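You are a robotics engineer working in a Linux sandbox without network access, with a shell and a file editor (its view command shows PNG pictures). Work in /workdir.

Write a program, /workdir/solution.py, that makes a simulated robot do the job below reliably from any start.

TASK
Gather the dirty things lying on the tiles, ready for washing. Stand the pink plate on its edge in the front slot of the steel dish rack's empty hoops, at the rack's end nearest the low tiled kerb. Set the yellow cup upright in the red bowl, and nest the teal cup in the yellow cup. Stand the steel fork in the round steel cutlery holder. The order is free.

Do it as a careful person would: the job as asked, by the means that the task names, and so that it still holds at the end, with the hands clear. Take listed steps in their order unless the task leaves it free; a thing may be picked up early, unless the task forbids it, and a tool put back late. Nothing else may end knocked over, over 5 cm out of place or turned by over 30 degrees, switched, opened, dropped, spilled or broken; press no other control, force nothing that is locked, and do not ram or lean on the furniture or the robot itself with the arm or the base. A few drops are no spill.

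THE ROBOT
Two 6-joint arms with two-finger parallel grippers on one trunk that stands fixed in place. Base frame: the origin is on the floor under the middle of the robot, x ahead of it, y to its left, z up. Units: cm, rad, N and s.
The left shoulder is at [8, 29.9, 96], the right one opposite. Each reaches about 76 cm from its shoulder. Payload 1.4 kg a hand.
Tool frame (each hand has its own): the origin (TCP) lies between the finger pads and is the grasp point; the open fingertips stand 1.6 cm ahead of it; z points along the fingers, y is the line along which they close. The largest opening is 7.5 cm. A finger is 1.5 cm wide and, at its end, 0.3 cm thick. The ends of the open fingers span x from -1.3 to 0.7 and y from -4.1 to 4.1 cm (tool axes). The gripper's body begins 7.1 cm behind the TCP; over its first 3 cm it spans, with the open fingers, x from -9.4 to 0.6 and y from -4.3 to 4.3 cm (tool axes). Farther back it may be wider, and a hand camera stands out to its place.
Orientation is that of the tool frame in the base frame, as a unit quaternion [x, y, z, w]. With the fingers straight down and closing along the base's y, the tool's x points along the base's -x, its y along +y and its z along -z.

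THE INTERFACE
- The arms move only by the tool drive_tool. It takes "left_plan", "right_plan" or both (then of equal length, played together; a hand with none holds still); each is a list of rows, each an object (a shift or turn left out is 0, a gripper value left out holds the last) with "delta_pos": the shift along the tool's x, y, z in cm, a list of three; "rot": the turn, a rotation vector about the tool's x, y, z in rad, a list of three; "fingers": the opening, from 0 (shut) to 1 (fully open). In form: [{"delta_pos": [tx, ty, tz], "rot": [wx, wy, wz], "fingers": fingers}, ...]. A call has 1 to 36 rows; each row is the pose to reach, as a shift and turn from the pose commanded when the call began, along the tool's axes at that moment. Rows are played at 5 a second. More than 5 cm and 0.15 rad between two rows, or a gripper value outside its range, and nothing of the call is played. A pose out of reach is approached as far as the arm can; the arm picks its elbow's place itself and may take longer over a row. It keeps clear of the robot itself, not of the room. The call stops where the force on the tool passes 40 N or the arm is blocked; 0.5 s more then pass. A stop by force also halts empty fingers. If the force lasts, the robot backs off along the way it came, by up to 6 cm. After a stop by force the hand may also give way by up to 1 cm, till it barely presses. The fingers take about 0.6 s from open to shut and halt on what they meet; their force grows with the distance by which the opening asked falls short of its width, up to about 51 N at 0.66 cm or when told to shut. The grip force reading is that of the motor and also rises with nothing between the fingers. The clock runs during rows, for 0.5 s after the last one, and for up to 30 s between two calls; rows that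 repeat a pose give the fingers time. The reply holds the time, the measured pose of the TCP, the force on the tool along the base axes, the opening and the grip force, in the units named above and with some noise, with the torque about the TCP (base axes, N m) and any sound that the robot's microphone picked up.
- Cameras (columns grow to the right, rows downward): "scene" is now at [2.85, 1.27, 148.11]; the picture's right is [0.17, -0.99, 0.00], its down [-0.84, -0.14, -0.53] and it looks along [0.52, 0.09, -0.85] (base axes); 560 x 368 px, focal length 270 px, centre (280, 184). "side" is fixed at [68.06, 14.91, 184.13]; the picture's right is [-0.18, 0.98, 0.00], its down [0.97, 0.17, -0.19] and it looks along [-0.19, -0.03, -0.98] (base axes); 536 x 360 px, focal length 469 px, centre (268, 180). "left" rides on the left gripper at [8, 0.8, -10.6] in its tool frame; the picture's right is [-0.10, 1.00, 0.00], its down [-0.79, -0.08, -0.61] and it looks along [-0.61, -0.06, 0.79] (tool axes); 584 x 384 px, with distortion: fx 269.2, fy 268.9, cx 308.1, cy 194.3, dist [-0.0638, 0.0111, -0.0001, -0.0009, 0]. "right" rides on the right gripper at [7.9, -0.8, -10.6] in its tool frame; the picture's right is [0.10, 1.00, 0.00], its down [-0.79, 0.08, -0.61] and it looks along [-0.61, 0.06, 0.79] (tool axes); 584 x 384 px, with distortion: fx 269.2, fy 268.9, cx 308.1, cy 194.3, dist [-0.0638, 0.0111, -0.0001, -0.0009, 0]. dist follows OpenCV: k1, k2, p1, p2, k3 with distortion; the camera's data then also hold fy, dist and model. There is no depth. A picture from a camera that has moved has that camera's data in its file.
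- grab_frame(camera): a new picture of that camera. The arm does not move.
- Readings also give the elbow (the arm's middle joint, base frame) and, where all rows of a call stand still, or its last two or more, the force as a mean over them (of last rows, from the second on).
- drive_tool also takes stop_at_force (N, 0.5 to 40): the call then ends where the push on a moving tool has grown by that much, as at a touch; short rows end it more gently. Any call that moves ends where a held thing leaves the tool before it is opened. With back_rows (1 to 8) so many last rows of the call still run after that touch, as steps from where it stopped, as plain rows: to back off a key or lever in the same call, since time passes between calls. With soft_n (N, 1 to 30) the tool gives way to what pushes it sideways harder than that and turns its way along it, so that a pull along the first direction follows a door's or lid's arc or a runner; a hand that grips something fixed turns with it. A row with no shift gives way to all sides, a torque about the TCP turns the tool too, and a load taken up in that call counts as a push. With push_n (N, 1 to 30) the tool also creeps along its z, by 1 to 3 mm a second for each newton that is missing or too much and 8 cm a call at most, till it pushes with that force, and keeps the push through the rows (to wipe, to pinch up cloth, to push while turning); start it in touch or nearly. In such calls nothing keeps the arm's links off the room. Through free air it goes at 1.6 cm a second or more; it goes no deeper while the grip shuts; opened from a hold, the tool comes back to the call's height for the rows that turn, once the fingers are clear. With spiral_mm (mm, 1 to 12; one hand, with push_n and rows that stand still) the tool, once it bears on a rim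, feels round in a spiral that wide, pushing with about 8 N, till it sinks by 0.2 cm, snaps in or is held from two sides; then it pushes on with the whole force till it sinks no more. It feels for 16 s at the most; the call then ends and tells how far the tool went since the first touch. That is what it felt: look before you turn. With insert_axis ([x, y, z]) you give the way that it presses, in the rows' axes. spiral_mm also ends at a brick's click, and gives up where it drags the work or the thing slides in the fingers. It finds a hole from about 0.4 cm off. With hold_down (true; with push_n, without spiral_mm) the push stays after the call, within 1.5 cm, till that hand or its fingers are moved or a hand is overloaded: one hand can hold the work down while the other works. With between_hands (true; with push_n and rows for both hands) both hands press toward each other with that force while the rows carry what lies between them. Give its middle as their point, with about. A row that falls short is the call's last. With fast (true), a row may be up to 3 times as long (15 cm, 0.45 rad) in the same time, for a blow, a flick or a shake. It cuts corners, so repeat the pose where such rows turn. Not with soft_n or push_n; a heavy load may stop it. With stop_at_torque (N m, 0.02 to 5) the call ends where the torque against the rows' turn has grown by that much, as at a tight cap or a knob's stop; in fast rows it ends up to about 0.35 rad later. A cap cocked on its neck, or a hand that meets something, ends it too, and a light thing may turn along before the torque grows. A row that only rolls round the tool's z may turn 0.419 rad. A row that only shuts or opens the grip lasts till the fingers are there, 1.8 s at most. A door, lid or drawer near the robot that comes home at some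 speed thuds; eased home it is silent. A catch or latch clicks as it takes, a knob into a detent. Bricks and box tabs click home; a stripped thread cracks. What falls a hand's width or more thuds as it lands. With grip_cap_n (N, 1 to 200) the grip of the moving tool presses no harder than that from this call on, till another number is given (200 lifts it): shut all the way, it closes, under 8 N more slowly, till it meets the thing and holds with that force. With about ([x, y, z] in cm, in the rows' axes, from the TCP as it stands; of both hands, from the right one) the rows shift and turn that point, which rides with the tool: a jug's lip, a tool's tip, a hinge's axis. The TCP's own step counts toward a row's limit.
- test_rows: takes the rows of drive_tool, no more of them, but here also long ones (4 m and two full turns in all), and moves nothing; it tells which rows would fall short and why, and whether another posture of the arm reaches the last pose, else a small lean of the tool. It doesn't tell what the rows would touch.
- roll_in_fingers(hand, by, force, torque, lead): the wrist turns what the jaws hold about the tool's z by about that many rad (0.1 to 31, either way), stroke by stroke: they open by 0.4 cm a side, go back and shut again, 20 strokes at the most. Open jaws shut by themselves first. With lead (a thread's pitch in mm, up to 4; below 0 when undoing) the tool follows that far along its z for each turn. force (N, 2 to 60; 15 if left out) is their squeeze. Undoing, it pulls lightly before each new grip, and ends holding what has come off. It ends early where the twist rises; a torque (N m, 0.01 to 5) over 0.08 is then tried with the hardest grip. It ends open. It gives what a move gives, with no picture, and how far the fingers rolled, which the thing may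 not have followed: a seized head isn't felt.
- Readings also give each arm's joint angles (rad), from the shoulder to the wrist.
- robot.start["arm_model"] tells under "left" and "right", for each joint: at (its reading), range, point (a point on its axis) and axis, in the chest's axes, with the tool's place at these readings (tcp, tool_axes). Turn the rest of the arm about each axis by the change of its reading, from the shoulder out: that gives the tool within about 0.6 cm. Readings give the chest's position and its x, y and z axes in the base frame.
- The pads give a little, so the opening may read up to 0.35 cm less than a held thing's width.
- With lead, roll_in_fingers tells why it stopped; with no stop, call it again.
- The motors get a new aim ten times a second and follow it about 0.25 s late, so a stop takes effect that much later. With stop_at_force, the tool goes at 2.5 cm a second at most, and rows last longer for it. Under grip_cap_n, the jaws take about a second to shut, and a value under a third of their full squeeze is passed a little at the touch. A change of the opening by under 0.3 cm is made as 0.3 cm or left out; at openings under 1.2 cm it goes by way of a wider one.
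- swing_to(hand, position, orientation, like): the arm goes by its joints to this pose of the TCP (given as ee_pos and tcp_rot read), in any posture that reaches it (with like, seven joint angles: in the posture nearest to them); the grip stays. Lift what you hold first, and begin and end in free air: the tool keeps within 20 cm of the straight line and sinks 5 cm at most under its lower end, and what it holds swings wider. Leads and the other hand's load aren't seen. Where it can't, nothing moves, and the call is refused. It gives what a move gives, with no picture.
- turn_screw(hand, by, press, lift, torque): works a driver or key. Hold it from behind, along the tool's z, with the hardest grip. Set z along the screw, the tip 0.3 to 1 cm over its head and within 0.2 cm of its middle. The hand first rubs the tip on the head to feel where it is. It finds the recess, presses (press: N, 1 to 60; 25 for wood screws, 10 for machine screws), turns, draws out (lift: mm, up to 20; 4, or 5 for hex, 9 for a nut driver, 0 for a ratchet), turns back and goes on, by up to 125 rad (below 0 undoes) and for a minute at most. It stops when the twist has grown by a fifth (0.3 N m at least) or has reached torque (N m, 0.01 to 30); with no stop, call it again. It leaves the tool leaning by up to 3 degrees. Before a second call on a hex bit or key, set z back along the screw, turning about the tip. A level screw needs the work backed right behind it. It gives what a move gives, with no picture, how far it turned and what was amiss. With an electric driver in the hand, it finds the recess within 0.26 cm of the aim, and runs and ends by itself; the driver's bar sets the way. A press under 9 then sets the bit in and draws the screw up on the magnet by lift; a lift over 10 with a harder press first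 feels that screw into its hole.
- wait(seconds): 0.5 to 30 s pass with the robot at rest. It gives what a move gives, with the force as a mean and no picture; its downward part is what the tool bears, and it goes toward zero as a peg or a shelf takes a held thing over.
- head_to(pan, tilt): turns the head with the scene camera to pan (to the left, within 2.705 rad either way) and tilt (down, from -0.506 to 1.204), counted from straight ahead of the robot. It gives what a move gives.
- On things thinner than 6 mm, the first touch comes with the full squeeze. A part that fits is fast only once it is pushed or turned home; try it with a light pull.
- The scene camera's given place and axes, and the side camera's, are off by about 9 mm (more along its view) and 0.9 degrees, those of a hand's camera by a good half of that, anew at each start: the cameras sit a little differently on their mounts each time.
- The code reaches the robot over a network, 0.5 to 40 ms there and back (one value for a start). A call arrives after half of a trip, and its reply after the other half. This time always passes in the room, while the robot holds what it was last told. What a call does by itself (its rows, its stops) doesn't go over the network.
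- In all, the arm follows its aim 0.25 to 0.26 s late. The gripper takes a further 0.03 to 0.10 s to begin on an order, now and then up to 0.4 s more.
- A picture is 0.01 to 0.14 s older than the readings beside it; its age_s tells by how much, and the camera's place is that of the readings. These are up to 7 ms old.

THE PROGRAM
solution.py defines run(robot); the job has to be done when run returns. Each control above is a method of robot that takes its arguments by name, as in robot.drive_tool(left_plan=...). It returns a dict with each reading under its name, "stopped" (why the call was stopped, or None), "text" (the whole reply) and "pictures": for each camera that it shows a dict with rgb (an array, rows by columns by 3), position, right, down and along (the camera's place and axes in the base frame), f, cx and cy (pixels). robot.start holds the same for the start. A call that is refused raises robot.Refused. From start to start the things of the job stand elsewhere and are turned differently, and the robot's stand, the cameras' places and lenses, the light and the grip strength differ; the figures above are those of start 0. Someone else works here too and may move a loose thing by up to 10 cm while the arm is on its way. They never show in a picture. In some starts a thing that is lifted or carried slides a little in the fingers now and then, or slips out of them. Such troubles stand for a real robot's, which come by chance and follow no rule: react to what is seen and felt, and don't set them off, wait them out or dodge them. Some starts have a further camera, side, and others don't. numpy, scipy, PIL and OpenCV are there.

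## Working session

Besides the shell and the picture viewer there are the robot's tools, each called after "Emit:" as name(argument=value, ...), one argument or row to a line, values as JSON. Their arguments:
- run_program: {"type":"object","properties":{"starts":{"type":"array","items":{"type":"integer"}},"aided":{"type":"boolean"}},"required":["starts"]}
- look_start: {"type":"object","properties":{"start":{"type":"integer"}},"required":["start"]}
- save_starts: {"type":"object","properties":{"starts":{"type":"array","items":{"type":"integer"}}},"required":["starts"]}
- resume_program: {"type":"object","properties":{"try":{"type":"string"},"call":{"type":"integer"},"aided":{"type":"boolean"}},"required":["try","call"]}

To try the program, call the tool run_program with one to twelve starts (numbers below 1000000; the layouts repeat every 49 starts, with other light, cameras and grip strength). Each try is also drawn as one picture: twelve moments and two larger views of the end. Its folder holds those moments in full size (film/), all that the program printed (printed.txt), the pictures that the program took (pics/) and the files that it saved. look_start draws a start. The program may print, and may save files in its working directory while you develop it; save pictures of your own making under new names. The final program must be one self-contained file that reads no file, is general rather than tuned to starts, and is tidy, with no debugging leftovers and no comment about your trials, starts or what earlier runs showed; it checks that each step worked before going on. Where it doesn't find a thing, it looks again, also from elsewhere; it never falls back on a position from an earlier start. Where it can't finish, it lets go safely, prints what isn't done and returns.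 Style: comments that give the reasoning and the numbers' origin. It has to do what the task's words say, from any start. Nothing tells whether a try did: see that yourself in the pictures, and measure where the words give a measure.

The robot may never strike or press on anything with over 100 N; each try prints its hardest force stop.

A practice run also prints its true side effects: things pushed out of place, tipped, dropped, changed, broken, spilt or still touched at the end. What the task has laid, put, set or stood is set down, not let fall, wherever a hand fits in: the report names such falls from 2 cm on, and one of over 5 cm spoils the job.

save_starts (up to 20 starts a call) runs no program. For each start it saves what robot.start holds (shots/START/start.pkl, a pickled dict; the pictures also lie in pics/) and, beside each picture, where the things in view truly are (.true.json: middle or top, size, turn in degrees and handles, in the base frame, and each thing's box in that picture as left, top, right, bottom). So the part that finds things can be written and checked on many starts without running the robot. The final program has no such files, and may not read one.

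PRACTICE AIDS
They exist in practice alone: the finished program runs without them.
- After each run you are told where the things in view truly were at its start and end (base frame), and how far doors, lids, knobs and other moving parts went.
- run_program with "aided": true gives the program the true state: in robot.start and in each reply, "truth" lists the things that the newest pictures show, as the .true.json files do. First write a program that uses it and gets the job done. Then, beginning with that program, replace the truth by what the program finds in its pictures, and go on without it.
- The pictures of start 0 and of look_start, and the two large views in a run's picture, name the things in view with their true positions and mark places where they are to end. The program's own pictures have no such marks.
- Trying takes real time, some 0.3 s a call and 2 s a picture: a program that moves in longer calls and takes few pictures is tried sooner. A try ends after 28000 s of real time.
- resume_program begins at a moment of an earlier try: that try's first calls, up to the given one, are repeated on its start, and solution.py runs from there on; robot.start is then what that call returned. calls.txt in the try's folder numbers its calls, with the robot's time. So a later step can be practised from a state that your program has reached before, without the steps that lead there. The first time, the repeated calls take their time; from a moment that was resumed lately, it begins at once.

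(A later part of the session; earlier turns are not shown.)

```bash
cd /workdir && cat dev/t_replay.py; wc -l src/*.py; cat src/p7_steps.py
```

```text
from lib import *
import lib
from multiprocessing import Pool
s0,_=load(0)
def stated(s,name):
    side=1 if name=='left' else -1
    return inverse(forward(side,np.delete(s[name+'_joint angles'],2)))@View(s['pictures'][name]).pose
def pic(p):
    d=json.load(open(p)); d['rgb']=cv2.imread(p[:-5]+'.png')[...,::-1].copy(); return d
class R:
    def grab_frame(s,camera): return {'pictures':{camera:s.p}}
calls=[]
_reg=lib.register
def reg(view,prior,*a):
    r=_reg(view,prior,*a); calls.append((len(a),r)); return r
lib.register=reg
def draw(v0,v1,txt):
    im=v0.rgb.copy()
    for v,col in((v0,(255,0,0)),(v1,(0,255,0))):
      for axis,place,a,b in TILE_JOINTS:
        p=np.full((30,3),TILES); p[:,axis]=place; p[:,1-axis]=np.linspace(a,b,30)
        for q in v.project(p):
            if q[0]!=-999 and abs(q).max()<2000: cv2.circle(im,tuple(int(round(c)) for c in q),1,col,-1)
    cv2.putText(im,txt,(5,15),0,.5,(255,255,0),1); return im
def one(run):
    D=f'/workdir/runs/{run}/pics/'
    if not os.path.exists(D+'000_scene.json'): return run,None
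    r=R(); r.start=dict(s0); r.start['pictures']={c:pic(D+f'000_{c}.json') for c in('scene','left','right')}
    for n,side in(('left',1),('right',-1)):
        q=backward(side,View(r.start['pictures'][n]).pose@inverse(stated(s0,n))); r.start[n+'_joint angles']=np.insert(q,2,0)
    w=Workplace(r); v=View(r.start['pictures']['scene']); cam,m=locate_room(v)
    if m<=0.12: return run,None
    w.set_base(v,cam); out=[]
    for p in sorted(glob.glob(D+'*.json')):
        b=os.path.basename(p)[:-5]
        if '.' in b: continue
        k,c=b.split('_')
        if k=='000' or c not in('left','right'): continue
        a=w.arms[c=='right']; r.p=pic(p); calls.clear()
        q=backward(a.side,View(r.p).pose@inverse(a.stated_eye)); before=a.tool(q) if q is not None else None
        v0=View(r.p).at(a.camera(q)[0]) if q is not None else None; v1=a.look()
        n=max(r_[2] for l,r_ in calls if l); f=max([r_[2] for l,r_ in calls if not l] or [0])
        out.append((k+c[0],int(n),int(f),round(float(apart(before,a.tool(q))[0]),1) if q is not None else -1))
        if f>1.4*n+5: cv2.imwrite(f'/tmp/trig_{run}_{k}.png',draw(v0,v1,f'{run} {k} {n} {f}')[...,::-1])
    return run,out
if __name__=='__main__':
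    print([ (stated(load(i)[0],'left')[:3,3]) for i in (0,1,2,3)])
    runs=sys.argv[1:] or [os.path.basename(os.path.dirname(p)) for p in sorted(glob.glob('/workdir/runs/*/pics')) if os.path.basename(os.path.dirname(p))[:3] in ('029','030','031','033','037','040','049','057')]
    with Pool(2) as p:
        for run,out in p.imap(one,runs[::-1]):
            if out is None: print(run,'-'); continue
            print(run,len(out),out if len(sys.argv)>1 else [o for o in out if o[2]>1.4*o[1]+5],flush=True)
   216 src/p1_geometry.py
   184 src/p2_room.py
   164 src/p3_things.py
   210 src/p3b_steel.py
    70 src/p4_space.py
   307 src/p5_arm.py
   306 src/p6_job.py
   651 src/p7_steps.py
  2108 total


# --------------------------------------------------------------------------------------------
# Grips, and the ways into the things' places
# --------------------------------------------------------------------------------------------
# Squeeze in N: half of the full one for thin things, less around a hollow cup that would give,
# and no cap for the plate, which is held far from its middle.
PINCH, CLASP, FULL_SQUEEZE = 25, 12, 200
OVER_HOLDER = HOLDER_TOP - HOLDER_FLOOR + 2.9  # raised by this, the fork clears the holder's rim


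class Grip:
    """Tool poses in a thing's frame: to look at it from, to start the last bit from, to hold it."""

    def __init__(self, hover, near, hold, opening, force, widths, held=None, cost=0.0, rise=5.0):
        self.hover, self.near, self.hold = hover, near, hold
        self.opening, self.force = opening, force
        self.widths = widths                   # the least and the largest opening of a good hold
        self.held = inverse(hold) if held is None else held      # the thing's pose in the shut hand
        self.cost = cost                       # added to the effort of a less secure grip
        self.rise = rise                       # how far the thing is first lifted straight up


def cup_grip(azimuth, sense, pitch, lean=0.0):
    """A pinch of the wall's top 2.4 cm; the cup is too wide to be taken from outside.

    A hand that leans outward gets at a cup under something. It bites deeper and leans about the
    bite's middle, so that both fingers touch together and tip the cup up instead of shoving it.
    """
    bite = 2.4 + 2.5 * lean
    wall, hand = turn(2, azimuth) @ shift(3.5, 0, 8 - bite / 2), pointing(sense * math.pi / 2, pitch)
    hover, near, hold = (wall @ turn(1, lean) @ shift(z=up + 1.6 - bite / 2) @ hand
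                         for up in (5.5 + lean, 3.2 + lean, 0))
    held = inverse(wall @ shift(z=1.6 - bite / 2) @ hand)
    return Grip(hover, near, hold, 4 + 2 * lean, PINCH, (0.15, 1.1 + lean), held, 2 * lean, 5 - 5 * lean)


def cup_clasp(azimuth, slant, facing):
    """Around a fallen cup 2.2 cm from its foot, where it is 6 cm wide.

    The hand slants toward the foot, and with facing above 0 its camera is on the mouth's side.
    """
    hold = (shift(z=2.2) @ turn(2, azimuth) @ turn(1, -math.pi / 2 - slant)
            @ pointing(0, 0, math.pi if facing > 0 else 0))
    return Grip(hold @ shift(z=-8), hold @ shift(z=-5), hold, FULL_GAP, CLASP, (4.8, 7.0))


def plate_grip(azimuth, roll):
    """A bite along the wall, which slopes by 27 degrees. Only one 4 cm deep keeps the plate's angle."""
    rim = shift(10.7, 0, 3.2) @ pointing(math.pi, (90 - 27) * DEG) @ shift(x=-0.3) @ turn(2, roll) @ shift(z=-1.6)
    poses = shift(z=2.5) @ rim @ shift(z=-3), rim @ shift(z=-1.2), rim @ shift(z=4)
    held = inverse(poses[2])                   # in hand, the plate's x points to the bite
    return Grip(*turn(2, azimuth) @ poses, 3.0, FULL_SQUEEZE, (0.5, 1.5), held)


def fork_spread(tool):
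    """How wide the part of the fork is that comes between the fingers, which are 47 degree wedges."""
    x, y, z = carry(inverse(tool), FORK_POINTS).T
    return 2 * np.abs(y[(x < 1) & (z < 2.7 + 1.07 * x)]).max()


def fork_grip(rest, x, facing, tilt, skew=0.0):
    """A pinch at x along a fork that rests this way, the camera toward the tines or away (facing).

    Both fingertips touch the tiles, since the flat handle rolls out of a pinch that leans sideways.
    Fingers that come down askew turn the fork straight as they shut.
    """
    back, spine, ahead = carry(rest, fork_points(x + np.array([-0.7, 0, 0.7])))
    station = (inverse(rest) @ shift(*spine[:2], 0.2)
               @ turn(2, math.atan2(*(ahead - back)[1::-1]) + (0 if facing > 0 else math.pi)))
    hand = pointing(0, tilt, math.pi) @ shift(z=-1.5)
    place = station @ turn(2, skew)
    # The hand camera sees what is less than 6 cm to its side of the fingers.
    unseen = carry(inverse(place @ shift(z=7) @ hand), fork_points(9.0 * facing))[0] - 6
    hover = place @ shift(max(0, unseen) / math.cos(tilt), 0, 7) @ hand
    # It holds best in a deep bite near its centre of gravity, with nothing wider between the fingers.
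    edges = carry(rest, fork_points(x, (-1, 1)))
    bite, wider = edges[:, 2].max(), fork_spread(station @ hand) - abs(edges[1, 1] - edges[0, 1])
    opening = fork_spread(place @ hand) + 2.2
    cost = (1.1 / min(bite, 1.1)) ** 2 - 1 + (x / 8) ** 2 + max(0, wider) + (skew / 0.7) ** 2
    return Grip(hover, place @ shift(z=2.6) @ hand, place @ hand, opening, PINCH, (0.12, 2.9),
                inverse(station @ hand), cost if bite > 0.5 and opening <= FULL_GAP else math.inf)


def slot_way(lean, spin):
    """The plate's poses from above the hoops down to the rails, a good cm clear of both hoops.

    The piled dishes lean to within 6 mm of its place and slump when pushed, so it comes down a
    little to the other side and lets the rails centre it.
    """
    x = 0.5 + 0.06 * (lean / DEG - 35)
    return [shift(y=1.3 if up else 0.8) @ in_slot(x - 0.26 * up, lean, up, spin) for up in (11.5, 7, 2.5, 0)]


def in_holder(held, end, azimuth, lean):
    """The tool in the holder's frame, with that end of the fork (1: tines) on the floor.

    The fork leans away from the hand, about 2.5 cm from the wall at its foot and at the rim.
    """
    foot, neck = carry(held, fork_points(np.array([9.7, -1.5]) * end))
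    pitch = math.atan2(*(foot - neck)[::2]) - lean
    return (turn(2, azimuth) @ shift(-2.2, 0, HOLDER_FLOOR - TILES) @ pointing(0, pitch) @ shift(*-foot))


# --------------------------------------------------------------------------------------------
# The job
# --------------------------------------------------------------------------------------------
# An effort is 0.6 with ample room and reach, and 3 with half a cm of room. Taking and placing
# together may cost this much before a thing is rather brought to a better spot first:
AWKWARD = 4.5


def least(options):
    """The option, a tuple that begins with its effort, that takes the least."""
    return min(options, key=lambda option: option[0], default=(math.inf,))


def easiest(options, thing):
    effort, *best = least(options)
    if effort == math.inf:
        raise Trouble(f"no arm can take the {thing.name} and bring it to its place")
    return best


class Job(Workplace):
    def __init__(self, robot):
        super().__init__(robot)
        self.tried = []                        # (arm, tool pose) of each grip that was begun
        self.origin = None                     # the tool's pose where the thing in hand was taken

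    # ---- choosing ----

    def effort(self, arm, poses, obstacles, gap):
        """Grows as poses come close to the arm's limits or to obstacles; infinite beyond them."""
        postures = list(itertools.takewhile(lambda q: slack(q) > LEAST_SLACK, map(arm.posture, poses)))
        if len(postures) < len(poses):
            return math.inf
        reach = min(map(slack, postures)) - LEAST_SLACK
        room = min(arm.clearance(q, obstacles, gap, working=True) for q in postures)
        return 0.1 / min(reach, 0.5) + 1.5 / min(room, 4) if room > 0.3 else math.inf

    def taking(self, arm, pose, grip, obstacles):
        """The effort of a grip on a thing at this pose; one like a grip that went wrong counts for more."""
        hold = pose @ grip.hold
        if slack(arm.posture(hold)) <= LEAST_SLACK:
            return math.inf
        again = sum(other is arm and np.all(np.less(apart(old, hold), (4, 0.6))) for other, old in self.tried)
        poses = [pose @ grip.hover, pose @ grip.near, hold, shift(z=grip.rise) @ hold]
        return self.effort(arm, poses, obstacles, grip.opening) + grip.cost + 0.4 * again + 2 * arm.boxed_in

    def laying(self, arm, down, obstacles, gap):
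        """The effort of coming down to a tool pose and drawing back from it."""
        return self.effort(arm, [down, shift(z=4) @ down, down @ shift(z=-6)], obstacles, gap)

    def room_around(self, thing, pose):
        """How far each part of a thing at this pose stays from other things and from the counter's edge."""
        spheres = carry_spheres(pose, thing.spheres)
        boxes, cylinders, others = self.obstacles(self.arms[0], (thing,))
        return np.hstack([spheres[:, :1] - COUNTER_EDGE - 1, box_gaps(spheres, boxes[1:]),
                          cylinder_gaps(spheres, cylinders), sphere_gaps(spheres, others)]).min(1)

    def has_room(self, thing, pose):
        return self.room_around(thing, pose).min() > 2

    def can_slide(self, thing, poses):
        """Whether a thing passes through these poses without coming up against anything."""
        needed = np.minimum(self.room_around(thing, thing.pose) - 0.4, 0.6)
        return all(np.all(self.room_around(thing, pose) > needed) for pose in poses)

    def strokes(self, thing, tips):
        """Efforts of drawing the tips of shut fingers through these points, with each arm and slant."""
        for arm in self.arms:
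            obstacles = self.obstacles(arm, (thing,))
            for heading, (pitch, roll) in itertools.product(range(0, 360, 20), ((0, 0), (15, 0), (25, 90), (25, -90))):
                way = [shift(*tip) @ pointing(heading * DEG, pitch * DEG, roll * DEG) @ shift(z=-1.6) for tip in tips]
                poses = [way[0] @ shift(z=-7), *way, way[-1] @ shift(z=-6)]
                yield self.effort(arm, poses, obstacles, 0) + pitch / 50, arm, poses

    # ---- taking and letting go ----

    def refit(self, view, thing):
        """Places a thing as the hand camera sees it, so that what is left of the arm's error cancels."""
        if thing is self.fork:
            pose, score = fit_fork(view, thing.pose, way_up(thing.pose))
            seen = score > 0.27
        else:
            pose, share = fit_outline([view], thing, thing.pose, np.array([1.5, 1.5, 0.4, 0, 0, 0.2]))
            seen = share > 0.25
        if not seen or np.any(np.greater(apart(pose, thing.pose), (2.5, 0.3))):
            raise Trouble(f"the {thing.name} is not where it was")
        thing.pose = pose

    def reach_for(self, arm, thing, grip):
        self.tried.append((arm, thing.pose @ grip.hold))
        arm.travel(arm.posture(thing.pose @ grip.hover), gap=grip.opening)
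        self.refit(arm.look(), thing)
        arm.glide(thing.pose @ grip.near, within=0.25)

    def close(self, arm, grip):
        arm.fingers(0, grip_cap_n=grip.force)
        return grip.widths[0] < arm.gap < grip.widths[1]

    def lift(self, arm, thing, grip):
        self.origin = arm.tool()
        arm.thing, arm.held = thing, grip.held
        arm.glide(shift(z=grip.rise) @ self.origin)
        self.check_hand(arm)

    def check_hand(self, arm):
        if not arm.gripping:
            raise Trouble(f"the {arm.thing.name} has slipped from the fingers")

    def look_in_hand(self, arm):
        """Measures how the round thing in hand sits now; it may have slid."""
        self.check_hand(arm)
        view = arm.look()
        pose = arm.tool() @ arm.held
        for _ in range(12):                    # a fit stays near its start, most of all for a plate seen edge on
            pose, share = fit_outline([view], arm.thing, pose, LOOSE)
        if share < 0.3:
            raise Trouble(f"the {arm.thing.name} does not sit in the fingers as it should")
        held = inverse(arm.tool()) @ pose
        arm.held = held @ turn(2, -untwist(inverse(arm.held) @ held)[5])     # an outline shows no spin
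        return view

    def let_go(self, arm, opening):
        if arm.thing:
            arm.thing.pose = arm.tool() @ arm.held
            self.fork_may_stand |= arm.thing is self.fork
        arm.fingers(opening)
        arm.thing = None

    def lay_down(self, arm, down, opening):
        arm.travel(arm.posture(shift(z=4) @ down))
        arm.lower(down)
        self.let_go(arm, opening)
        arm.back_out()

    def slide(self, thing, ways):
        """Pushes a thing over the tiles in the best of these ways: (effort left, new pose, fingertips' points)."""
< truncated lines 302-441 >
...      self.let_go(arm, 2.5)
        arm.back_out()

    def set_yellow(self):
        self.set_cup(self.yellow, self.bowl, YELLOW_SEAT - TILES)

    def nest_teal(self):
        self.set_cup(self.teal, self.yellow, TEAL_SEAT - YELLOW_SEAT)

    def push_poses(self, arm, tool, spin):
        """The lean (degrees) up to which the lower fingertip can push the released plate, and the tool's poses.

        Its weight is 2 cm behind its rim, so from less than 15 degrees it goes on by itself.
        """
        tip = np.array([0, -math.copysign(2.25, tool[2, 1]), 1.6])
        for lean, pitch in itertools.product((3, 7, 11), range(0, 41, 5)):   # a flatter hand reaches farther
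            start, end = carry(tool, tip), carry(in_slot(-0.5, lean * DEG, 0, spin), (8.3, 0, 2.7))
            poses = [shift(*start + (end - start) * k + UP * math.sin(k * math.pi))
                     @ turn(1, -pitch * DEG * k) @ shift(*-start) @ tool for k in (0.25, 0.5, 0.75, 1)]
            if min(slack(arm.posture(pose)) for pose in poses) > LEAST_SLACK + 0.02:
                return lean, poses
        return math.inf, []

    def slot_options(self, arm, held):
        """Efforts of standing the plate in the slot with each lean and spin."""
        obstacles = self.obstacles(arm, (self.plate,))
        for lean, spin in itertools.product((35, 40, 45), range(-40, 41, 10)):
            poses = [pose @ inverse(held) for pose in slot_way(lean * DEG, spin * DEG)]
            effort = self.effort(arm, poses, obstacles, 4.5)
            if effort < math.inf:
                lean_left, _ = self.push_poses(arm, poses[-1], spin * DEG)
                yield effort + (lean - 35) / 10 + abs(spin) / 60 + (lean_left - 3) / 2, lean * DEG, spin * DEG

    def plate_options(self, pose, slots):
        """Efforts of taking the plate at this pose and racking it, with the slot's options given."""
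        for effort, arm, roll, lean, spin in slots:
            obstacles = self.obstacles(arm, (self.plate,))
            for azimuth in range(0, 360, 10):
                grip = plate_grip(azimuth * DEG, roll)
                yield effort + self.taking(arm, pose, grip, obstacles), arm, grip, lean, spin

    def draw_plate(self, slots, limit):
        """Draws a hemmed-in plate by its inner wall to where it takes less effort than the limit."""
        plate, ways = self.plate, []
        middle = np.array([*plate.pose[:2, 3], TILES + 1])
        for spot in itertools.product(range(-44, -23, 2), range(-18, 11, 4)):
            move = (*spot, TILES + 1) - middle
            goal, length = shift(*move) @ plate.pose, np.linalg.norm(move)
            if length > 4 and self.can_slide(plate, between(plate.pose, goal, 8)):
                room = np.clip(self.room_around(plate, goal).min(), 0.5, 3)
                later = least(self.plate_options(goal, slots))[0] + length / 25 + 2 / room
                if later < limit:
                    # The tips meet the wall 6 cm from the middle; there it is too low to tip the plate.
                    ways.append((later, goal, [middle, middle + move + 6 * unit(move)]))
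        return self.slide(plate, ways)

    def rack_plate(self):
        """The rack is too far for a hand from above, so the plate goes in leaning and is then tipped up."""
        plate, slots = self.plate, []
        for arm, roll in itertools.product(self.arms, (math.pi / 2, -math.pi / 2)):
            effort, *how = least(self.slot_options(arm, plate_grip(0, roll).held))
            if effort < math.inf:
                slots.append((effort, arm, roll, *how))
        best = least(self.plate_options(plate.pose, slots))
        if best[0] > AWKWARD and self.draw_plate(slots, best[0] - 1.5):
            return
        arm, grip, lean, spin = easiest([best], plate)

        self.calibrate(arm, [plate.pose @ grip.hold, slot_way(lean, spin)[-1] @ inverse(grip.held)])
        self.reach_for(arm, plate, grip)
        lean, spin = easiest(self.slot_options(arm, grip.held), plate)       # the reach is known better now
        for deeper in (0, 0.5, 1.0):
            arm.glide(plate.pose @ grip.hold @ shift(z=deeper), step=0.8)
            if self.close(arm, grip):
                break
            arm.fingers(grip.opening)
        else:
            raise Trouble("the fingers get no firm bite on the plate")
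        self.lift(arm, plate, grip)
        arm.travel(arm.posture(slot_way(lean, spin)[0] @ inverse(arm.held)))
        rest, spin = self.thread_plate(arm)
        arm.fingers(2.0)
        self.let_go(arm, 4.5)
        self.tip_up(arm, rest, spin)

    def thread_plate(self, arm):
        """Lowers the plate between the hoops; if it slides in the fingers or catches, it starts afresh."""
        for _ in range(3):
            self.look_in_hand(arm)
            lean, spin = easiest(self.slot_options(arm, arm.held), self.plate)
            *way, rest = [pose @ inverse(arm.held) for pose in slot_way(lean, spin)]
            bite = arm.gap
            for pose in way:
                arm.glide(pose, step=0.8, within=0.35)
                if abs(arm.gap - bite) > 0.07 or apart(arm.tool(), pose)[0] > 0.7:
                    break
            else:
                if arm.lower(rest) < 1.5:
                    return rest, spin
            self.check_hand(arm)
            arm.glide(way[0], step=0.8, within=0.7)
        raise Trouble("the plate does not go down between the hoops")

    def tip_up(self, arm, rest, spin):
        plate = self.plate
        _, poses = least(self.push_poses(arm, tool, spin) for tool in (arm.tool(), rest))
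        for pose in poses:
            arm.glide(pose, step=0.6)
        arm.glide(poses[-1])
        plate.pose = in_slot(-0.5, 0)
        arm.back_out()

    def holder_options(self, arm, held, end):
        """Efforts of standing the fork in the holder from each direction and with each lean."""
        obstacles = self.obstacles(arm, (self.fork,), hollow=(self.holder,))
        for azimuth, lean in itertools.product(range(0, 360, 20), (20, 10)):
            inside = in_holder(held, end, azimuth * DEG, lean * DEG)
            down = self.holder.pose @ inside
            poses = [down, shift(z=OVER_HOLDER) @ down, shift(z=5) @ down @ shift(z=-6)]
            yield self.effort(arm, poses, obstacles, 2.5) + (20 - lean) / 40, inside

    def fork_options(self, pose, stands):
        """Efforts of taking the fork at this pose and standing it, with the holder's options given."""
        obstacles = {arm: self.obstacles(arm, (self.fork,)) for arm in self.arms}
        for effort, arm, grip, inside in stands:
            yield effort + self.taking(arm, pose, grip, obstacles[arm]), arm, grip, inside

    def take_fork(self, arm, grip):
        self.reach_for(arm, self.fork, grip)
        for deeper in (0, 0.4, 0.8):
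            above = arm.lower(shift(z=-deeper) @ self.fork.pose @ grip.hold, press=0.6)
            if above > 0.9:
                raise Trouble("the fingertips do not get down to the tiles")
            if self.close(arm, grip):
                self.lift(arm, self.fork, grip)
                return
            if above > -0.1:                   # the tiles did stop the fingertips, so deeper is no use
                break
            arm.fingers(grip.opening)
        raise Trouble("the fingers missed the fork")

    def fork_strokes(self):
        """The ways to move the fork with shut fingers: its poses, the fingertips' points and a cost.

        It rests on the end of its handle and the back of its head; pushed near one, it turns about the other.
        """
        start, rest = level(self.fork.pose), way_up(self.fork.pose)
        # A push on the tines' tips lets the handle stray the other way, which won't do at the counter's edge.
        farthest = 8 if carry(start, (-9, 0, 0))[0] > COUNTER_EDGE + 3 else 5
        for (pivot, x), side, angle in itertools.product(
                ((-9, 2.5), (-9, farthest), (5, -3)), (1, -1), (20, 40, 60, 80)):
            places = [start @ shift(pivot) @ turn(2, part * side * angle * DEG) @ shift(-pivot)
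                      for part in np.linspace(0, 1, 5)]
            y, onward = carry(rest, fork_points(x))[1], side * np.sign(x - pivot)
            tips = [carry(place, (x, y - onward * behind, 0.1))
                    for place, behind in zip(places, (3.0, 1.3, 1.3, 1.3, 1.3))]
            yield [place @ rest for place in places], tips, (x / 8) ** 2
        for length in (5, 9) if rest is FORK_RESTS[0] else ():       # face up, its hollow draws it lengthwise
            places = [start @ shift(part * length) for part in (0, 0.5, 1)]
            yield [place @ rest for place in places], [carry(place, (7.3, 0, 0)) for place in places], 1.0

    def sweep_fork(self, limit):
        """Slides a hemmed-in fork to where taking it is less effort than the limit, or toward the open tiles."""
        fork, ways = self.fork, []
        obstacles = {arm: self.obstacles(arm, (fork,)) for arm in self.arms}
        grips = [fork_grip(way_up(fork.pose), x, facing, tilt * DEG)
                 for x in (0.5, 4.5) for facing in (1, -1) for tilt in range(-30, 31, 15)]
        for poses, tips, cost in self.fork_strokes():
            if self.can_slide(fork, poses):
                later = min(12, *(self.taking(arm, poses[-1], grip, obstacles[arm])
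                                  for arm in self.arms for grip in grips))
                if later < limit:
                    ways.append((later + math.dist(poses[-1][:3, 3], WORK_MIDDLE) / 10 + cost, poses[-1], tips))
        return self.slide(fork, ways)

    def move_fork(self, rest, stands, limit):
        """Takes an awkwardly lying fork anyhow, and lays it where it takes less effort than the limit."""
        fork, takes, spots = self.fork, [], []
        for arm in self.arms:
            obstacles = self.obstacles(arm, (fork,))
            for x, facing, tilt, skew in itertools.product(
                    (-4.5, -2, 0.5, 2, 4.5, 7.5), (1, -1), range(-45, 31, 15), (0, -25, 25, -45, 45)):
                grip = fork_grip(rest, x, facing, tilt * DEG, skew * DEG)
                # Held by one end and turned so that the other hangs over the counter's edge, it may catch there.
                hangs = abs(x) > 2 and carry(fork.pose @ grip.hold @ grip.held, FORK_POINTS)[:, 0].min() < COUNTER_EDGE
                takes.append((self.taking(arm, fork.pose, grip, obstacles) + 5 * hangs, arm, grip))
        if least(takes)[0] > 4 and self.sweep_fork(least(takes)[0] - 1):
            return True
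        for x, y, yaw in itertools.product((-44, -36, -28), (-22, -12, -2), range(0, 360, 30)):
            spot = shift(x, y, TILES) @ turn(2, yaw * DEG) @ rest
            if self.has_room(fork, spot):
                spots.append((least(self.fork_options(spot, stands[:8]))[0], spot))
        options = []
        for effort, arm, grip in sorted(takes, key=lambda take: take[0])[:25]:
            obstacles = self.obstacles(arm, (fork,))
            for later, spot in spots:
                if later < limit and effort < math.inf:
                    down = spot @ inverse(grip.held)
                    laying = self.laying(arm, down, obstacles, 3.2)
                    options.append((effort + laying + later + apart(spot, fork.pose)[0] / 40, arm, grip, down))
        if least(options)[0] == math.inf:
            return False
        arm, grip, down = easiest(options, fork)
        self.calibrate(arm, [fork.pose @ grip.hold])
        self.take_fork(arm, grip)
        self.lay_down(arm, down, arm.gap + 2.2)
        return True

    def stand_fork(self):
        """The end on the camera's side goes down: the tines, unless it lies face down and is taken by them."""
        fork, stands = self.fork, []
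        rest = way_up(fork.pose)
        end, stations = (1, (0.5, -1.5, -3.5)) if rest[2, 2] > -0.7 else (-1, (3.5, 5))
        for arm, x, tilt in itertools.product(self.arms, stations, range(-20, 31, 10)):
            grip = fork_grip(rest, x, end, tilt * DEG)
            effort, inside = least(self.holder_options(arm, grip.held, end))
            if effort < math.inf:
                stands.append((effort, arm, grip, inside))
        stands.sort(key=lambda stand: stand[0] + stand[2].cost)
        best = least(self.fork_options(fork.pose, stands))
        if best[0] > AWKWARD and self.move_fork(rest, stands, best[0] - 1):
            return
        arm, grip, inside = easiest([best], fork)

        down = self.holder.pose @ inside
        self.calibrate(arm, [fork.pose @ grip.hold, down])
        self.take_fork(arm, grip)
        arm.travel(arm.posture(shift(z=OVER_HOLDER) @ down))
        self.check_hand(arm)
        pose = self.see([self.overview()], self.holder)
        if pose is not None and apart(pose, self.holder.pose)[0] > 1.5:
            raise Trouble("the cutlery holder is not where it was")
        arm.glide(shift(z=OVER_HOLDER - 1.5) @ down, within=0.5)
        arm.glide(shift(z=2.5) @ down, within=0.5)
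        if arm.lower(down) > 3:
            raise Trouble("the fork does not go down into the holder")
        self.let_go(arm, arm.gap + 1.7)
        self.doubtful.add(fork)                # if it has missed, it may lie any way up
        arm.back_out(up=5)                     # the fingers lie flat, close over the rim

    def work(self):
        """Does step after step, and looks afresh after each; returns what is left undone."""
        steps = {self.yellow: (self.set_yellow, self.bowl), self.teal: (self.nest_teal, self.yellow),
                 self.plate: (self.rack_plate, self.plate), self.fork: (self.stand_fork, self.holder)}
        attempts = dict.fromkeys(steps, 0)     # one that fails counts twice
        self.find_room()
        for arm in self.arms:
            arm.rise()
        while True:
            self.survey()
            undone = [thing for thing in steps if thing not in self.placed]
            ready = [thing for thing in undone if thing.pose is not None and attempts[thing] < 18
                     and steps[thing][1].pose is not None and steps[thing][1] not in set(undone) - {thing}]
            if not ready or any(arm.thing for arm in self.arms):
                return [thing.name for thing in undone]
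            thing = min(ready, key=lambda thing: attempts[thing] // 6)   # doing the others may make room
            attempts[thing] += 1
            try:
                steps[thing][0]()
            except Trouble as trouble:
                print(f"{thing.name}: {trouble}")
                attempts[thing] += 1
                self.doubtful |= {thing, self.yellow} if thing is self.teal else {thing}
                self.recover()


def run(robot):
    try:
        undone = Job(robot).work()
    except Trouble as trouble:
        undone = [f"the whole job, since {trouble}"]
    print("Not done: " + ", ".join(undone) if undone else "All four things are in their places.")
```

```bash
cd /workdir && sed -n 240,385p src/p7_steps.py
```

```text
        """Pushes a thing over the tiles in the best of these ways: (effort left, new pose, fingertips' points)."""
        best = least((later + effort, arm, poses, goal) for later, goal, tips in sorted(ways, key=lambda w: w[0])[:16]
                     for effort, arm, poses in self.strokes(thing, tips))
        if best[0] == math.inf:
            return False
        arm, (hover, *stroke), goal = easiest([best], thing)
        self.calibrate(arm, stroke[:1])
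        arm.travel(arm.posture(hover), gap=0)
        for left in (3.5, 1.5):
            view = arm.look()
            if thing is self.plate:            # a stroke that misses the fork does no harm
                self.refit(view, thing)
            arm.glide(stroke[0] @ shift(z=-left), within=0.3)
        for pose in stroke:
            arm.glide(pose, step=0.8)
        thing.pose = goal
        return True

    def recover(self):
        """After trouble: sets what is still in hand down where it was taken, and gets the fingers clear."""
        for arm in self.arms:
            for _ in range(3):
                try:
                    opening = min(FULL_GAP, arm.gap + 2.5)
                    if arm.thing and arm.gripping:
                        if slack(arm.posture(shift(z=5) @ arm.tool())) > 0.05:
                            arm.glide(shift(z=5) @ arm.tool(), within=1.5)
                        self.lay_down(arm, self.origin, opening)
                    elif arm.thing or arm.gap < 2.5 or arm.gripping:
                        self.let_go(arm, opening)
                    if arm.clearance(arm.q, self.obstacles(arm)) < 2.5:
                        arm.back_out()
                    break
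                except Trouble as trouble:
                    print(f"clearing up: {trouble}")

    # ---- the steps ----

    def cup_options(self, cup, pose, puts):
        """Efforts of pinching the cup at this pose and setting it in, with the container's options given."""
        obstacles = {arm: self.obstacles(arm, (cup,), hollow=self.dishes) for arm in self.arms}
        for effort, arm, grips, put in puts:
            for grip in grips:
                yield effort + self.taking(arm, pose, grip, obstacles[arm]), arm, grip, put

    def hems_in_yellow(self, cup, pose):
        """Whether the teal cup at this pose is within a hand's width of a yellow cup that has yet to be taken."""
        return (cup is self.teal and pose is not None and self.yellow not in self.placed
                and math.dist(carry(pose, cup.middle), carry(self.yellow.pose, cup.middle)) < 17)

    def cup_spots(self, cup, puts, limit, obstacles):
        """Poses in which a cup can be left on the tiles, each with the effort that then remains.

        Let go at a tilt of under 33 degrees, it rights itself; from more it settles on its side.
        """
        raising = [cup_clasp(0, -50 * DEG, 1)] + [cup_grip(math.pi, sense, 20 * DEG) for sense in (1, -1)]
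        for spot in [carry(cup.pose, cup.middle)[:2], *itertools.product(range(-50, -25, 6), range(-36, 19, 6))]:
            standing = on_tiles(cup, spot, 0, 0)
            free = self.has_room(cup, standing) and not self.hems_in_yellow(cup, standing)
            later = least(self.cup_options(cup, standing, puts))[0] if free else math.inf
            for tilt, yaw in itertools.product((0, 15, 80, 110), range(0, 360, 45)):
                pose = on_tiles(cup, spot, yaw * DEG, tilt * DEG)
                if later < limit and self.has_room(cup, pose):
                    rest = settled(cup, pose)
                    more = 0 if tilt < 45 else 2 + min(
                        self.taking(arm, rest, grip, obstacles[arm]) for arm in self.arms for grip in raising)
                    yield later + more + 2 * apart(pose, rest)[1] + apart(pose, cup.pose)[0] / 40, pose

    def move_cup(self, cup, puts, limit):
        """Stands a fallen or hemmed-in cup where it takes less effort than the limit, or lays it better."""
        obstacles = {arm: self.obstacles(arm, (cup,), hollow=self.dishes) for arm in self.arms}
        azimuths = np.arange(0, 360, 15) * DEG
        kinds = [[cup_grip(a, sense, pitch * DEG, lean * DEG) for a in azimuths] for sense in (1, -1)
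                 for pitch in (10, 30, 42) for lean in ((0, 18, 32, 42) if cup.pose[2, 2] > 0.95 else (0,))]
        # Slanted far toward the mouth, the jaws' slide would meet the rim unless it is on the foot's side.
        kinds += [[cup_clasp(a, slant * DEG, facing) for a in azimuths] for facing in (1, -1)
                  for slant in (-55, -45, -35, -15, 0, 15, 30, 45, 60) if slant >= -15 or facing > 0]
        takes = [least((self.taking(arm, cup.pose, grip, obstacles[arm]), arm, grip, grips[0]) for grip in grips)
                 for arm in self.arms for grips in kinds]
        best = (math.inf,)
        for (effort, arm, grip, put), (later, pose) in itertools.product(
                takes, self.cup_spots(cup, puts, limit, obstacles)):
            if effort + later < best[0]:
                down = pose @ inverse(put.held)
                laying = self.laying(arm, down, obstacles[arm], grip.opening)
                best = least([best, (effort + laying + later, arm, grip, down)])
        if best[0] == math.inf:
            return False
        arm, grip, down = easiest([best], cup)
        self.calibrate(arm, [cup.pose @ grip.hold])
        self.take_cup(arm, cup, grip)
        self.lay_down(arm, down, grip.opening)
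        self.doubtful.add(cup)                 # it may roll
        return True

    def take_cup(self, arm, cup, grip):
        self.reach_for(arm, cup, grip)
        arm.glide(cup.pose @ grip.hold)
        if apart(arm.tool(), cup.pose @ grip.hold)[0] > 0.7:
            arm.glide(cup.pose @ grip.hold)
        if not self.close(arm, grip):
            raise Trouble(f"the fingers missed the {cup.name}")
        self.lift(arm, cup, grip)

    def set_cup(self, cup, container, rise):
        """Sets a cup into a container, where it comes to stand that much higher than the container."""
        seat = shift(*container.pose[:3, 3] + UP * rise)
        above = container.height + 3 - rise
        puts = []
        # A hand that slants by more than 20 degrees loses a cup below it from its camera's sight.
        pitches = (20, 10, 30) if container is self.bowl else (20, 10)
        for arm, sense, pitch in itertools.product(self.arms, (1, -1), pitches):
            obstacles = self.obstacles(arm, (cup, self.yellow), hollow=(self.bowl,))
            grips = [cup_grip(a * DEG, sense, pitch * DEG) for a in range(0, 360, 15)]
            effort, put = least((self.effort(arm, [seat @ grip.hold, shift(z=above) @ seat @ grip.hold,
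                                                   seat @ grip.hold @ shift(z=-6)], obstacles, 3), grip)
                                for grip in grips)
            if effort < math.inf:
                puts.append((effort + abs(pitch - 20) / 50, arm, grips, put))
        best = least(self.cup_options(cup, cup.pose, puts))
        if best[0] > AWKWARD and self.move_cup(cup, puts, best[0] - 1.5):
            return
        # The other things make room by going to their places, but the teal cup has to be set aside.
        if (best[0] == math.inf and self.hems_in_yellow(self.teal, self.teal.pose)
                and self.move_cup(self.teal, puts, AWKWARD)):
            return
        arm, grip, put = easiest([best], cup)
        spin = put.hold @ inverse(grip.hold)

        self.calibrate(arm, [cup.pose @ grip.hold, seat @ put.hold])
        self.take_cup(arm, cup, grip)

        arm.travel(arm.posture(shift(z=above) @ seat @ put.hold))
        self.refit(self.look_in_hand(arm), container)
        axis = container.pose[:3, 2]
        seat = twist(np.r_[container.pose[:3, 3] + axis * rise, np.cross(UP, axis)])
        goal = seat @ spin @ inverse(arm.held)
        arm.glide(shift(z=1.5 if container is self.bowl else 4.3) @ goal, within=0.2)
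        if arm.lower(goal) > 1.5:
            raise Trouble(f"the {cup.name} does not go down into the {container.name}")
        self.let_go(arm, 2.5)
        arm.back_out()

    def set_yellow(self):
        self.set_cup(self.yellow, self.bowl, YELLOW_SEAT - TILES)
```

```bash
cd /workdir && cat src/p5_arm.py
```

```text
# --------------------------------------------------------------------------------------------
# An arm: where it truly is, and how it gets elsewhere
# --------------------------------------------------------------------------------------------
# The readings are off by an offset at each joint (most at the wrist), by a shift of the arm's
# foot, by a small turn of the hand camera about the fingertips and by the shoulder's sag under
# the outstretched arm. Their usual sizes, from comparing hand pictures with readings:
ARM_ERRORS = np.r_[np.array([0.9, 0.9, 0.9, 2.7, 2.2, 2.7]) * DEG, 1.2, 1.0, 0.6, [0.3 * DEG] * 3, 0.6 * DEG]
USUAL_SAG = 1.4 * DEG
PICTURE_NOISE = np.diag([0.12] * 3 + [0.3 * DEG] * 3) ** 2     # what those errors leave unexplained
LEAST_SLACK = 0.07                             # the robot itself keeps 0.05 rad off the joints' ends


def true_joints(q, errors):
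    outreach = math.sin(q[1]) + 0.6 * math.sin(q[1] + q[2] - FOREARM_KINK) - 0.9   # the shoulder's load
    return q + errors[:6] + (0, (USUAL_SAG + errors[12]) * outreach, 0, 0, 0, 0)


class Arm:
    def __init__(self, place, name):
        self.place, self.name, self.side = place, name, 1 if name == "left" else -1
        self.errors, self.doubt = np.zeros(len(ARM_ERRORS)), np.diag(ARM_ERRORS ** 2)
        self.thing, self.held = None, None     # what the hand holds, and its pose in the tool frame
        self.shyness = 0.0                     # further distance to keep from the robot's body
        self.boxed_in = False                  # whether it found no way the last time
        view = View(place.reading["pictures"][name])
        self.stated_eye = inverse(forward(self.side, self.q)) @ view.pose
        self.eye, self.eye_share = fit_hand_camera(view.at(self.stated_eye), self.gap)

    @property
    def q(self):
        return np.delete(self.place.reading[self.name + "_joint angles"], 2)   # the third is fixed

    @property
    def gap(self):
        return self.place.reading[self.name + "_finger_gap"]

    @property
    def gripping(self):
        """Empty fingers shut to nothing, and fingers that have come loose press with nothing."""
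        return self.gap > 0.15 and self.place.reading[self.name + "_grasp_force"] > 5

    def tool(self, q=None, errors=None):
        """The tool's true pose in the room at the joint readings q."""
        q, errors = self.q if q is None else q, self.errors if errors is None else errors
        return self.place.base @ shift(*errors[6:9]) @ forward(self.side, true_joints(q, errors))

    def posture(self, tool):
        """The joint readings at which the tool truly has this pose; None if out of reach."""
        q = backward(self.side, inverse(self.place.base @ shift(*self.errors[6:9])) @ tool)
        return None if q is None else 2 * q - true_joints(q, self.errors)

    def camera(self, q):
        """The hand camera's pose, how it changes with the errors, and its covariance."""
        def pose(errors):
            return self.tool(q, errors) @ twist(np.r_[0, 0, 0, errors[9:12]]) @ self.eye

        back = inverse(pose(self.errors))
        slope = jacobian(lambda errors: untwist(back @ pose(errors)), self.errors)
        return inverse(back), slope, slope @ self.doubt @ slope.T + PICTURE_NOISE

    def check_eye(self, view):
        """Fingers seen against something dark place the camera badly; a clearer picture replaces that fit."""
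        if self.eye_share < 0.7 and self.gap > FULL_GAP - 0.5:       # 0.8 is usual over the tiles
            eye, share = fit_hand_camera(view.at(self.stated_eye), self.gap)
            if share > self.eye_share:
                if apart(inverse(eye), inverse(self.eye))[0] > 0.2:  # what was learnt with it is off as well
                    self.doubt = np.diag(ARM_ERRORS ** 2)
                self.eye, self.eye_share = eye, share

    def look(self, overrule=False):
        """Takes a hand picture. Its tile joints place it, and correct the arm's errors as well.

        A stray line may have misled an earlier look. With overrule, which is for ordinary postures,
        what was learnt is set aside if the joints then fit far better.
        """
        view = View(self.place.robot.grab_frame(camera=self.name)["pictures"][self.name])
        self.check_eye(view)
        q = backward(self.side, view.pose @ inverse(self.stated_eye))
        pose, slope, prior = self.camera(self.q if q is None else q)
        view = view.at(pose)
        # Joints are only found within 3 cm, so try several starts while the wrist is still unsure.
        variances, ways = np.linalg.eigh(prior[3:, 3:])
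        spans = [(0, -1.5, 1.5) if variance > DEG ** 2 else (0,) for variance in variances]
        spread = prior[:, 3:] @ ways / np.sqrt(variances)
        fits = [register(view, prior, spread @ span) for span in itertools.product(*spans)]
        x, posterior, agreeing = max(fits, key=lambda fit: fit[2])
        if overrule:
            first_doubt = np.diag(ARM_ERRORS ** 2)
            first_prior = slope @ first_doubt @ slope.T + PICTURE_NOISE
            afresh = register(view, first_prior)
            if afresh[2] > 1.4 * agreeing + 5:
                self.doubt, prior, (x, posterior, agreeing) = first_doubt, first_prior, afresh
        if agreeing >= 4 and x @ np.linalg.solve(prior, x) < 40:
            gain = self.doubt @ slope.T @ np.linalg.inv(prior)       # a Kalman filter's update
            self.errors = self.errors + gain @ x
            self.doubt = self.doubt - gain @ (prior - posterior) @ gain.T
            view = view.at(view.pose @ twist(x))
        view.grey[hand_mask(view, view.pose @ inverse(self.eye), self.gap)] = np.nan
        return view

    def unsureness(self, q, after=None):
        """Standard deviation (cm) of the fingertips' place at q, now or after a look from a posture."""
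        doubt = self.doubt
        if after is not None:
            _, slope, prior = self.camera(after)
            doubt = doubt - doubt @ slope.T @ np.linalg.solve(prior + PICTURE_NOISE, slope @ doubt)
        slope = jacobian(lambda errors: self.tool(q, errors)[:3, 3], self.errors)
        return math.sqrt(np.trace(slope @ doubt @ slope.T))

    # ---- free space ----

    def hand(self, gap=None, loaded=True):
        """The spheres of the hand and its load, in the tool frame."""
        hand = hand_spheres(self.gap if gap is None else gap)
        if self.thing and loaded:
            return np.vstack([hand, carry_spheres(self.held, self.thing.spheres)])
        return hand

    def spheres(self, q=None, hand=None):
        """The hand's spheres and the links' spheres, in the room."""
        foot = self.place.base @ shift(*self.errors[6:9])
        *frames, tool = links(self.side, true_joints(self.q if q is None else q, self.errors))
        return (carry_spheres(foot @ tool, self.hand() if hand is None else hand),
                np.vstack([carry_spheres(foot @ f, s) for f, s in zip(frames, LINK_SPHERES)]))

    def own_room(self, q, hand):
        """How much nearer the robot lets the hand come to its body; it goes by the readings.

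        It keeps 1.9 cm, of which the large spheres already hold a part.
        """
        gaps = box_gaps(carry_spheres(forward(self.side, q), hand), OWN_BOXES).min(1)
        return (gaps - np.where(hand[:, 3] < 2, 1.9, 0.7)).min() - self.shyness

    def gaps(self, q, obstacles, gap=None, working=False):
        """The distance to each obstacle. At work the load is left out and the tips may touch the tiles."""
        boxes, cylinders, others = obstacles
        local = self.hand(gap, loaded=not working)
        hand, arm = self.spheres(q, local)
        both = np.vstack([hand, arm + (0, 0, 0, 0.7)])      # the looks place the hand better than the links
        to_boxes = box_gaps(both, boxes)
        fingers_to_tiles = to_boxes[:2 * len(FINGER_SPHERES), 0]
        fingers_to_tiles[fingers_to_tiles > -0.3] += 3 * working
        to_itself = sphere_gaps(hand, arm[:4]).min() + 2    # the arm's own shape is known better
        return np.hstack([to_boxes.min(0), cylinder_gaps(both, cylinders).min(0),
                          sphere_gaps(both, others).min(), self.own_room(q, local), to_itself])

    def clearance(self, q, obstacles, gap=None, working=False):
        return self.gaps(q, obstacles, gap, working).min()

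    def may_glide(self, goal, obstacles, margin):
        """Whether a pose close by is in reach and, within the margin, no nearer to any obstacle."""
        q = self.posture(goal)
        return slack(q) > 0.05 and np.all(self.gaps(q, obstacles) > np.minimum(self.gaps(self.q, obstacles), margin))

    def steps(self, start, end, length=3.2):
        """Postures after start up to end, turning all joints evenly; a row allows 5 cm, 0.15 rad."""
        count = 1
        while True:
            path = [start + (end - start) * k / count for k in range(count + 1)]
            poses = [forward(self.side, q) for q in path]
            worst = max(max(d / length, a / (0.035 * length))
                        for d, a in map(apart, poses, poses[1:]))
            if worst <= 1:
                return path[1:]
            count = max(count + 1, math.ceil(count * worst))

    def route(self, start, end, obstacles, gap, lead=0):
        """The shortest free way between two postures on a map of others; None if there is none.

        For lead cm from a tight start, the way need not gain any room.
        """
        ends = [(self.tool(q)[:3, 3], self.gaps(q, obstacles, gap)) for q in (start, end)]
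        ends = [(point, np.minimum(gaps, max(gaps[gaps > 0].min(), 0.7))) for point, gaps in ends]

        def free(q):
            # 2.5 cm covers the soft arm's lag. Near a tighter start or end less has to do, but an
            # obstacle's generous outline that is already entered there must be left more steeply.
            at = self.tool(q)[:3, 3]
            needed = [room - 0.2 + np.where(room < -1, 0.3, 0.15) * max(0, math.dist(at, point) - spared)
                      for (point, room), spared in zip(ends, (lead, 0))]
            return np.all(self.gaps(q, obstacles, gap) > np.minimum(2.5, np.minimum(*needed)))

        if all(map(free, self.steps(start, end))):
            return self.steps(start, end)
        line = [start + (end - start) * k for k in (0, 0.25, 0.5, 0.75, 1)]
        stops = [self.posture(shift(z=up) @ self.tool(q)) for q in line for up in (2, 4, 7, 11, 16, 22)]
        stops += [self.posture(self.tool(q) @ shift(z=-back)) for q in (start, end) for back in (3, 7)]
        stops += [self.posture(shift(*aside) @ self.tool(start)) for aside in circle(9, 0 if lead else 2, 24)]
        random = np.random.default_rng(0)
        stops += [q + random.normal(size=6) * width for q in line for width in np.linspace(0.08, 0.7, 90)]
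        stops = np.array([start, end] + [q for q in stops if slack(q) > LEAST_SLACK and free(q)])
        places = np.column_stack([[self.tool(q)[:3, 3] for q in stops], 15 * stops])
        lengths = np.linalg.norm(places[:, None] - places, axis=2) + 1
        legs = {}                              # only the legs of a shortest way get checked
        while len(legs) < 1500:
            total, before = dijkstra(lengths, indices=0, return_predecessors=True)
            if total[1] == math.inf:
                break
            path, b = [], 1
            while b:
                a = before[b]
                if (a, b) not in legs:
                    leg = self.steps(stops[a], stops[b])
                    legs[a, b] = leg if all(map(free, leg[len(leg) // 2:] + leg[:len(leg) // 2])) else None
                if legs[a, b] is None:
                    lengths[a, b] = lengths[b, a] = math.inf
                    break
                path, b = legs[a, b] + path, a
            else:
                return path
        return None

    # ---- moving ----

    def drive(self, rows, **options):
        robot = self.place.robot
        try:
            self.place.reading = robot.drive_tool(**{self.name + "_plan": rows}, **options)
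        except robot.Refused as refusal:
            raise Trouble(f"a move of the {self.name} arm was refused: {refusal}") from refusal

    def play(self, path, gap=None, **options):
        """Drives through postures. Rows count from the last command, which is near the reading."""
        while path:
            here = inverse(forward(self.side, self.q))
            rows = []
            for q in path[:36]:
                six = untwist(here @ forward(self.side, q))
                if rows and np.linalg.norm(six[3:]) > 2.8:           # a rotation vector flips at pi
                    break
                rows.append({"delta_pos": six[:3].tolist(), "rot": six[3:].tolist()})
                if gap is not None:
                    rows[-1]["fingers"] = gap / FULL_GAP
            end, path = path[len(rows) - 1], path[len(rows):]
            self.drive(rows, **options)
            if "meet the robot's body" in self.place.reading["text"] and apart(self.tool(), self.tool(end))[0] > 1:
                self.shyness += 0.4
                raise Trouble(f"the {self.name} arm is held off the robot's own body")
            if self.place.reading["stopped"]:
                raise Trouble(f"the {self.name} arm was stopped: {self.place.reading['stopped']}")
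            if path:
                path = self.steps(self.q, path[0]) + path[1:]

    def fingers(self, gap, **options):
        self.drive([{"fingers": gap / FULL_GAP}] * 2, **options)

    def travel(self, goal, gap=None):
        """Goes through free space to a posture."""
        if goal is None:
            raise Trouble(f"the {self.name} arm cannot reach")
        trip = self.q, goal, self.place.obstacles(self), max(self.gap, gap or 0)
        path = self.route(*trip)
        if path is None and self.thing:        # a load under the robot's shelf has to be drawn out level
            path = self.route(*trip, lead=9)
        self.boxed_in = path is None
        if self.boxed_in:
            raise Trouble(f"the {self.name} arm has no free way")
        self.play(path, gap)
        if apart(self.tool(), self.tool(goal))[0] > 4.5:             # sag and friction make up to 3 cm
            raise Trouble(f"the {self.name} arm has caught on something")

    def glide(self, goal, step=1.2, within=None):
        """Moves the tool straight to a pose.

        With within (cm) it goes on till the joints' friction is made up for, which is for free
        air only. Without, it is one move, and a touch at mid reach presses with 6 N for each cm too far.
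        """
        for _ in range(4):
            distance, angle = apart(self.tool(), goal)
            count = max(1, math.ceil(max(distance / step, angle / (0.04 * step))))
            path = [self.posture(pose) for pose in between(self.tool(), goal, count)]
            if any(q is None for q in path):
                raise Trouble(f"the {self.name} arm cannot reach")
            self.play(path)
            distance, angle = apart(self.tool(), goal)
            if within is None or max(distance, 8 * angle) < within:
                return

    def lower(self, goal, press=0.3):
        """Comes down to a pose in which something rests; returns how far above it that ended."""
        # The arm gives way with the square of its lever, so a folded one comes slower and aims less deep.
        give = min(1, math.dist(forward(self.side, self.q)[:2, 3], (6, 30 * self.side)) / 45) ** 2
        for _ in range(2):
            self.glide(shift(z=-press * give) @ goal, step=0.4 + 0.4 * give)
            above = self.tool()[2, 3] - goal[2, 3]
            # The joints' friction holds back 1.6 cm at most, and shows as less than 8 N upward.
            if not 0.3 < above < 1.6 or self.place.reading[self.name + "_force"][2] > 8:
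                break
        return above

    def rise(self):
        """The open fingers may begin astride the pot's rim; straight up is the sure way off it."""
        obstacles, goal = self.place.obstacles(self), shift(z=6) @ self.tool()
        if self.clearance(self.q, obstacles) < 4:
            self.boxed_in = not self.may_glide(goal, obstacles, 2.5)
            if not self.boxed_in:
                self.glide(goal)

    def back_out(self, up=0.0):
        """Draws the open fingers straight back, and that much up, clear of what they were around."""
        obstacles, raised = self.place.obstacles(self, ignore=self.place.things), shift(z=up) @ self.tool()
        for goal in raised @ shift(z=-6), raised @ shift(z=-4), shift(z=5) @ self.tool():
            if self.may_glide(goal, obstacles, 0):
                self.glide(goal, within=0.8)
                return
```

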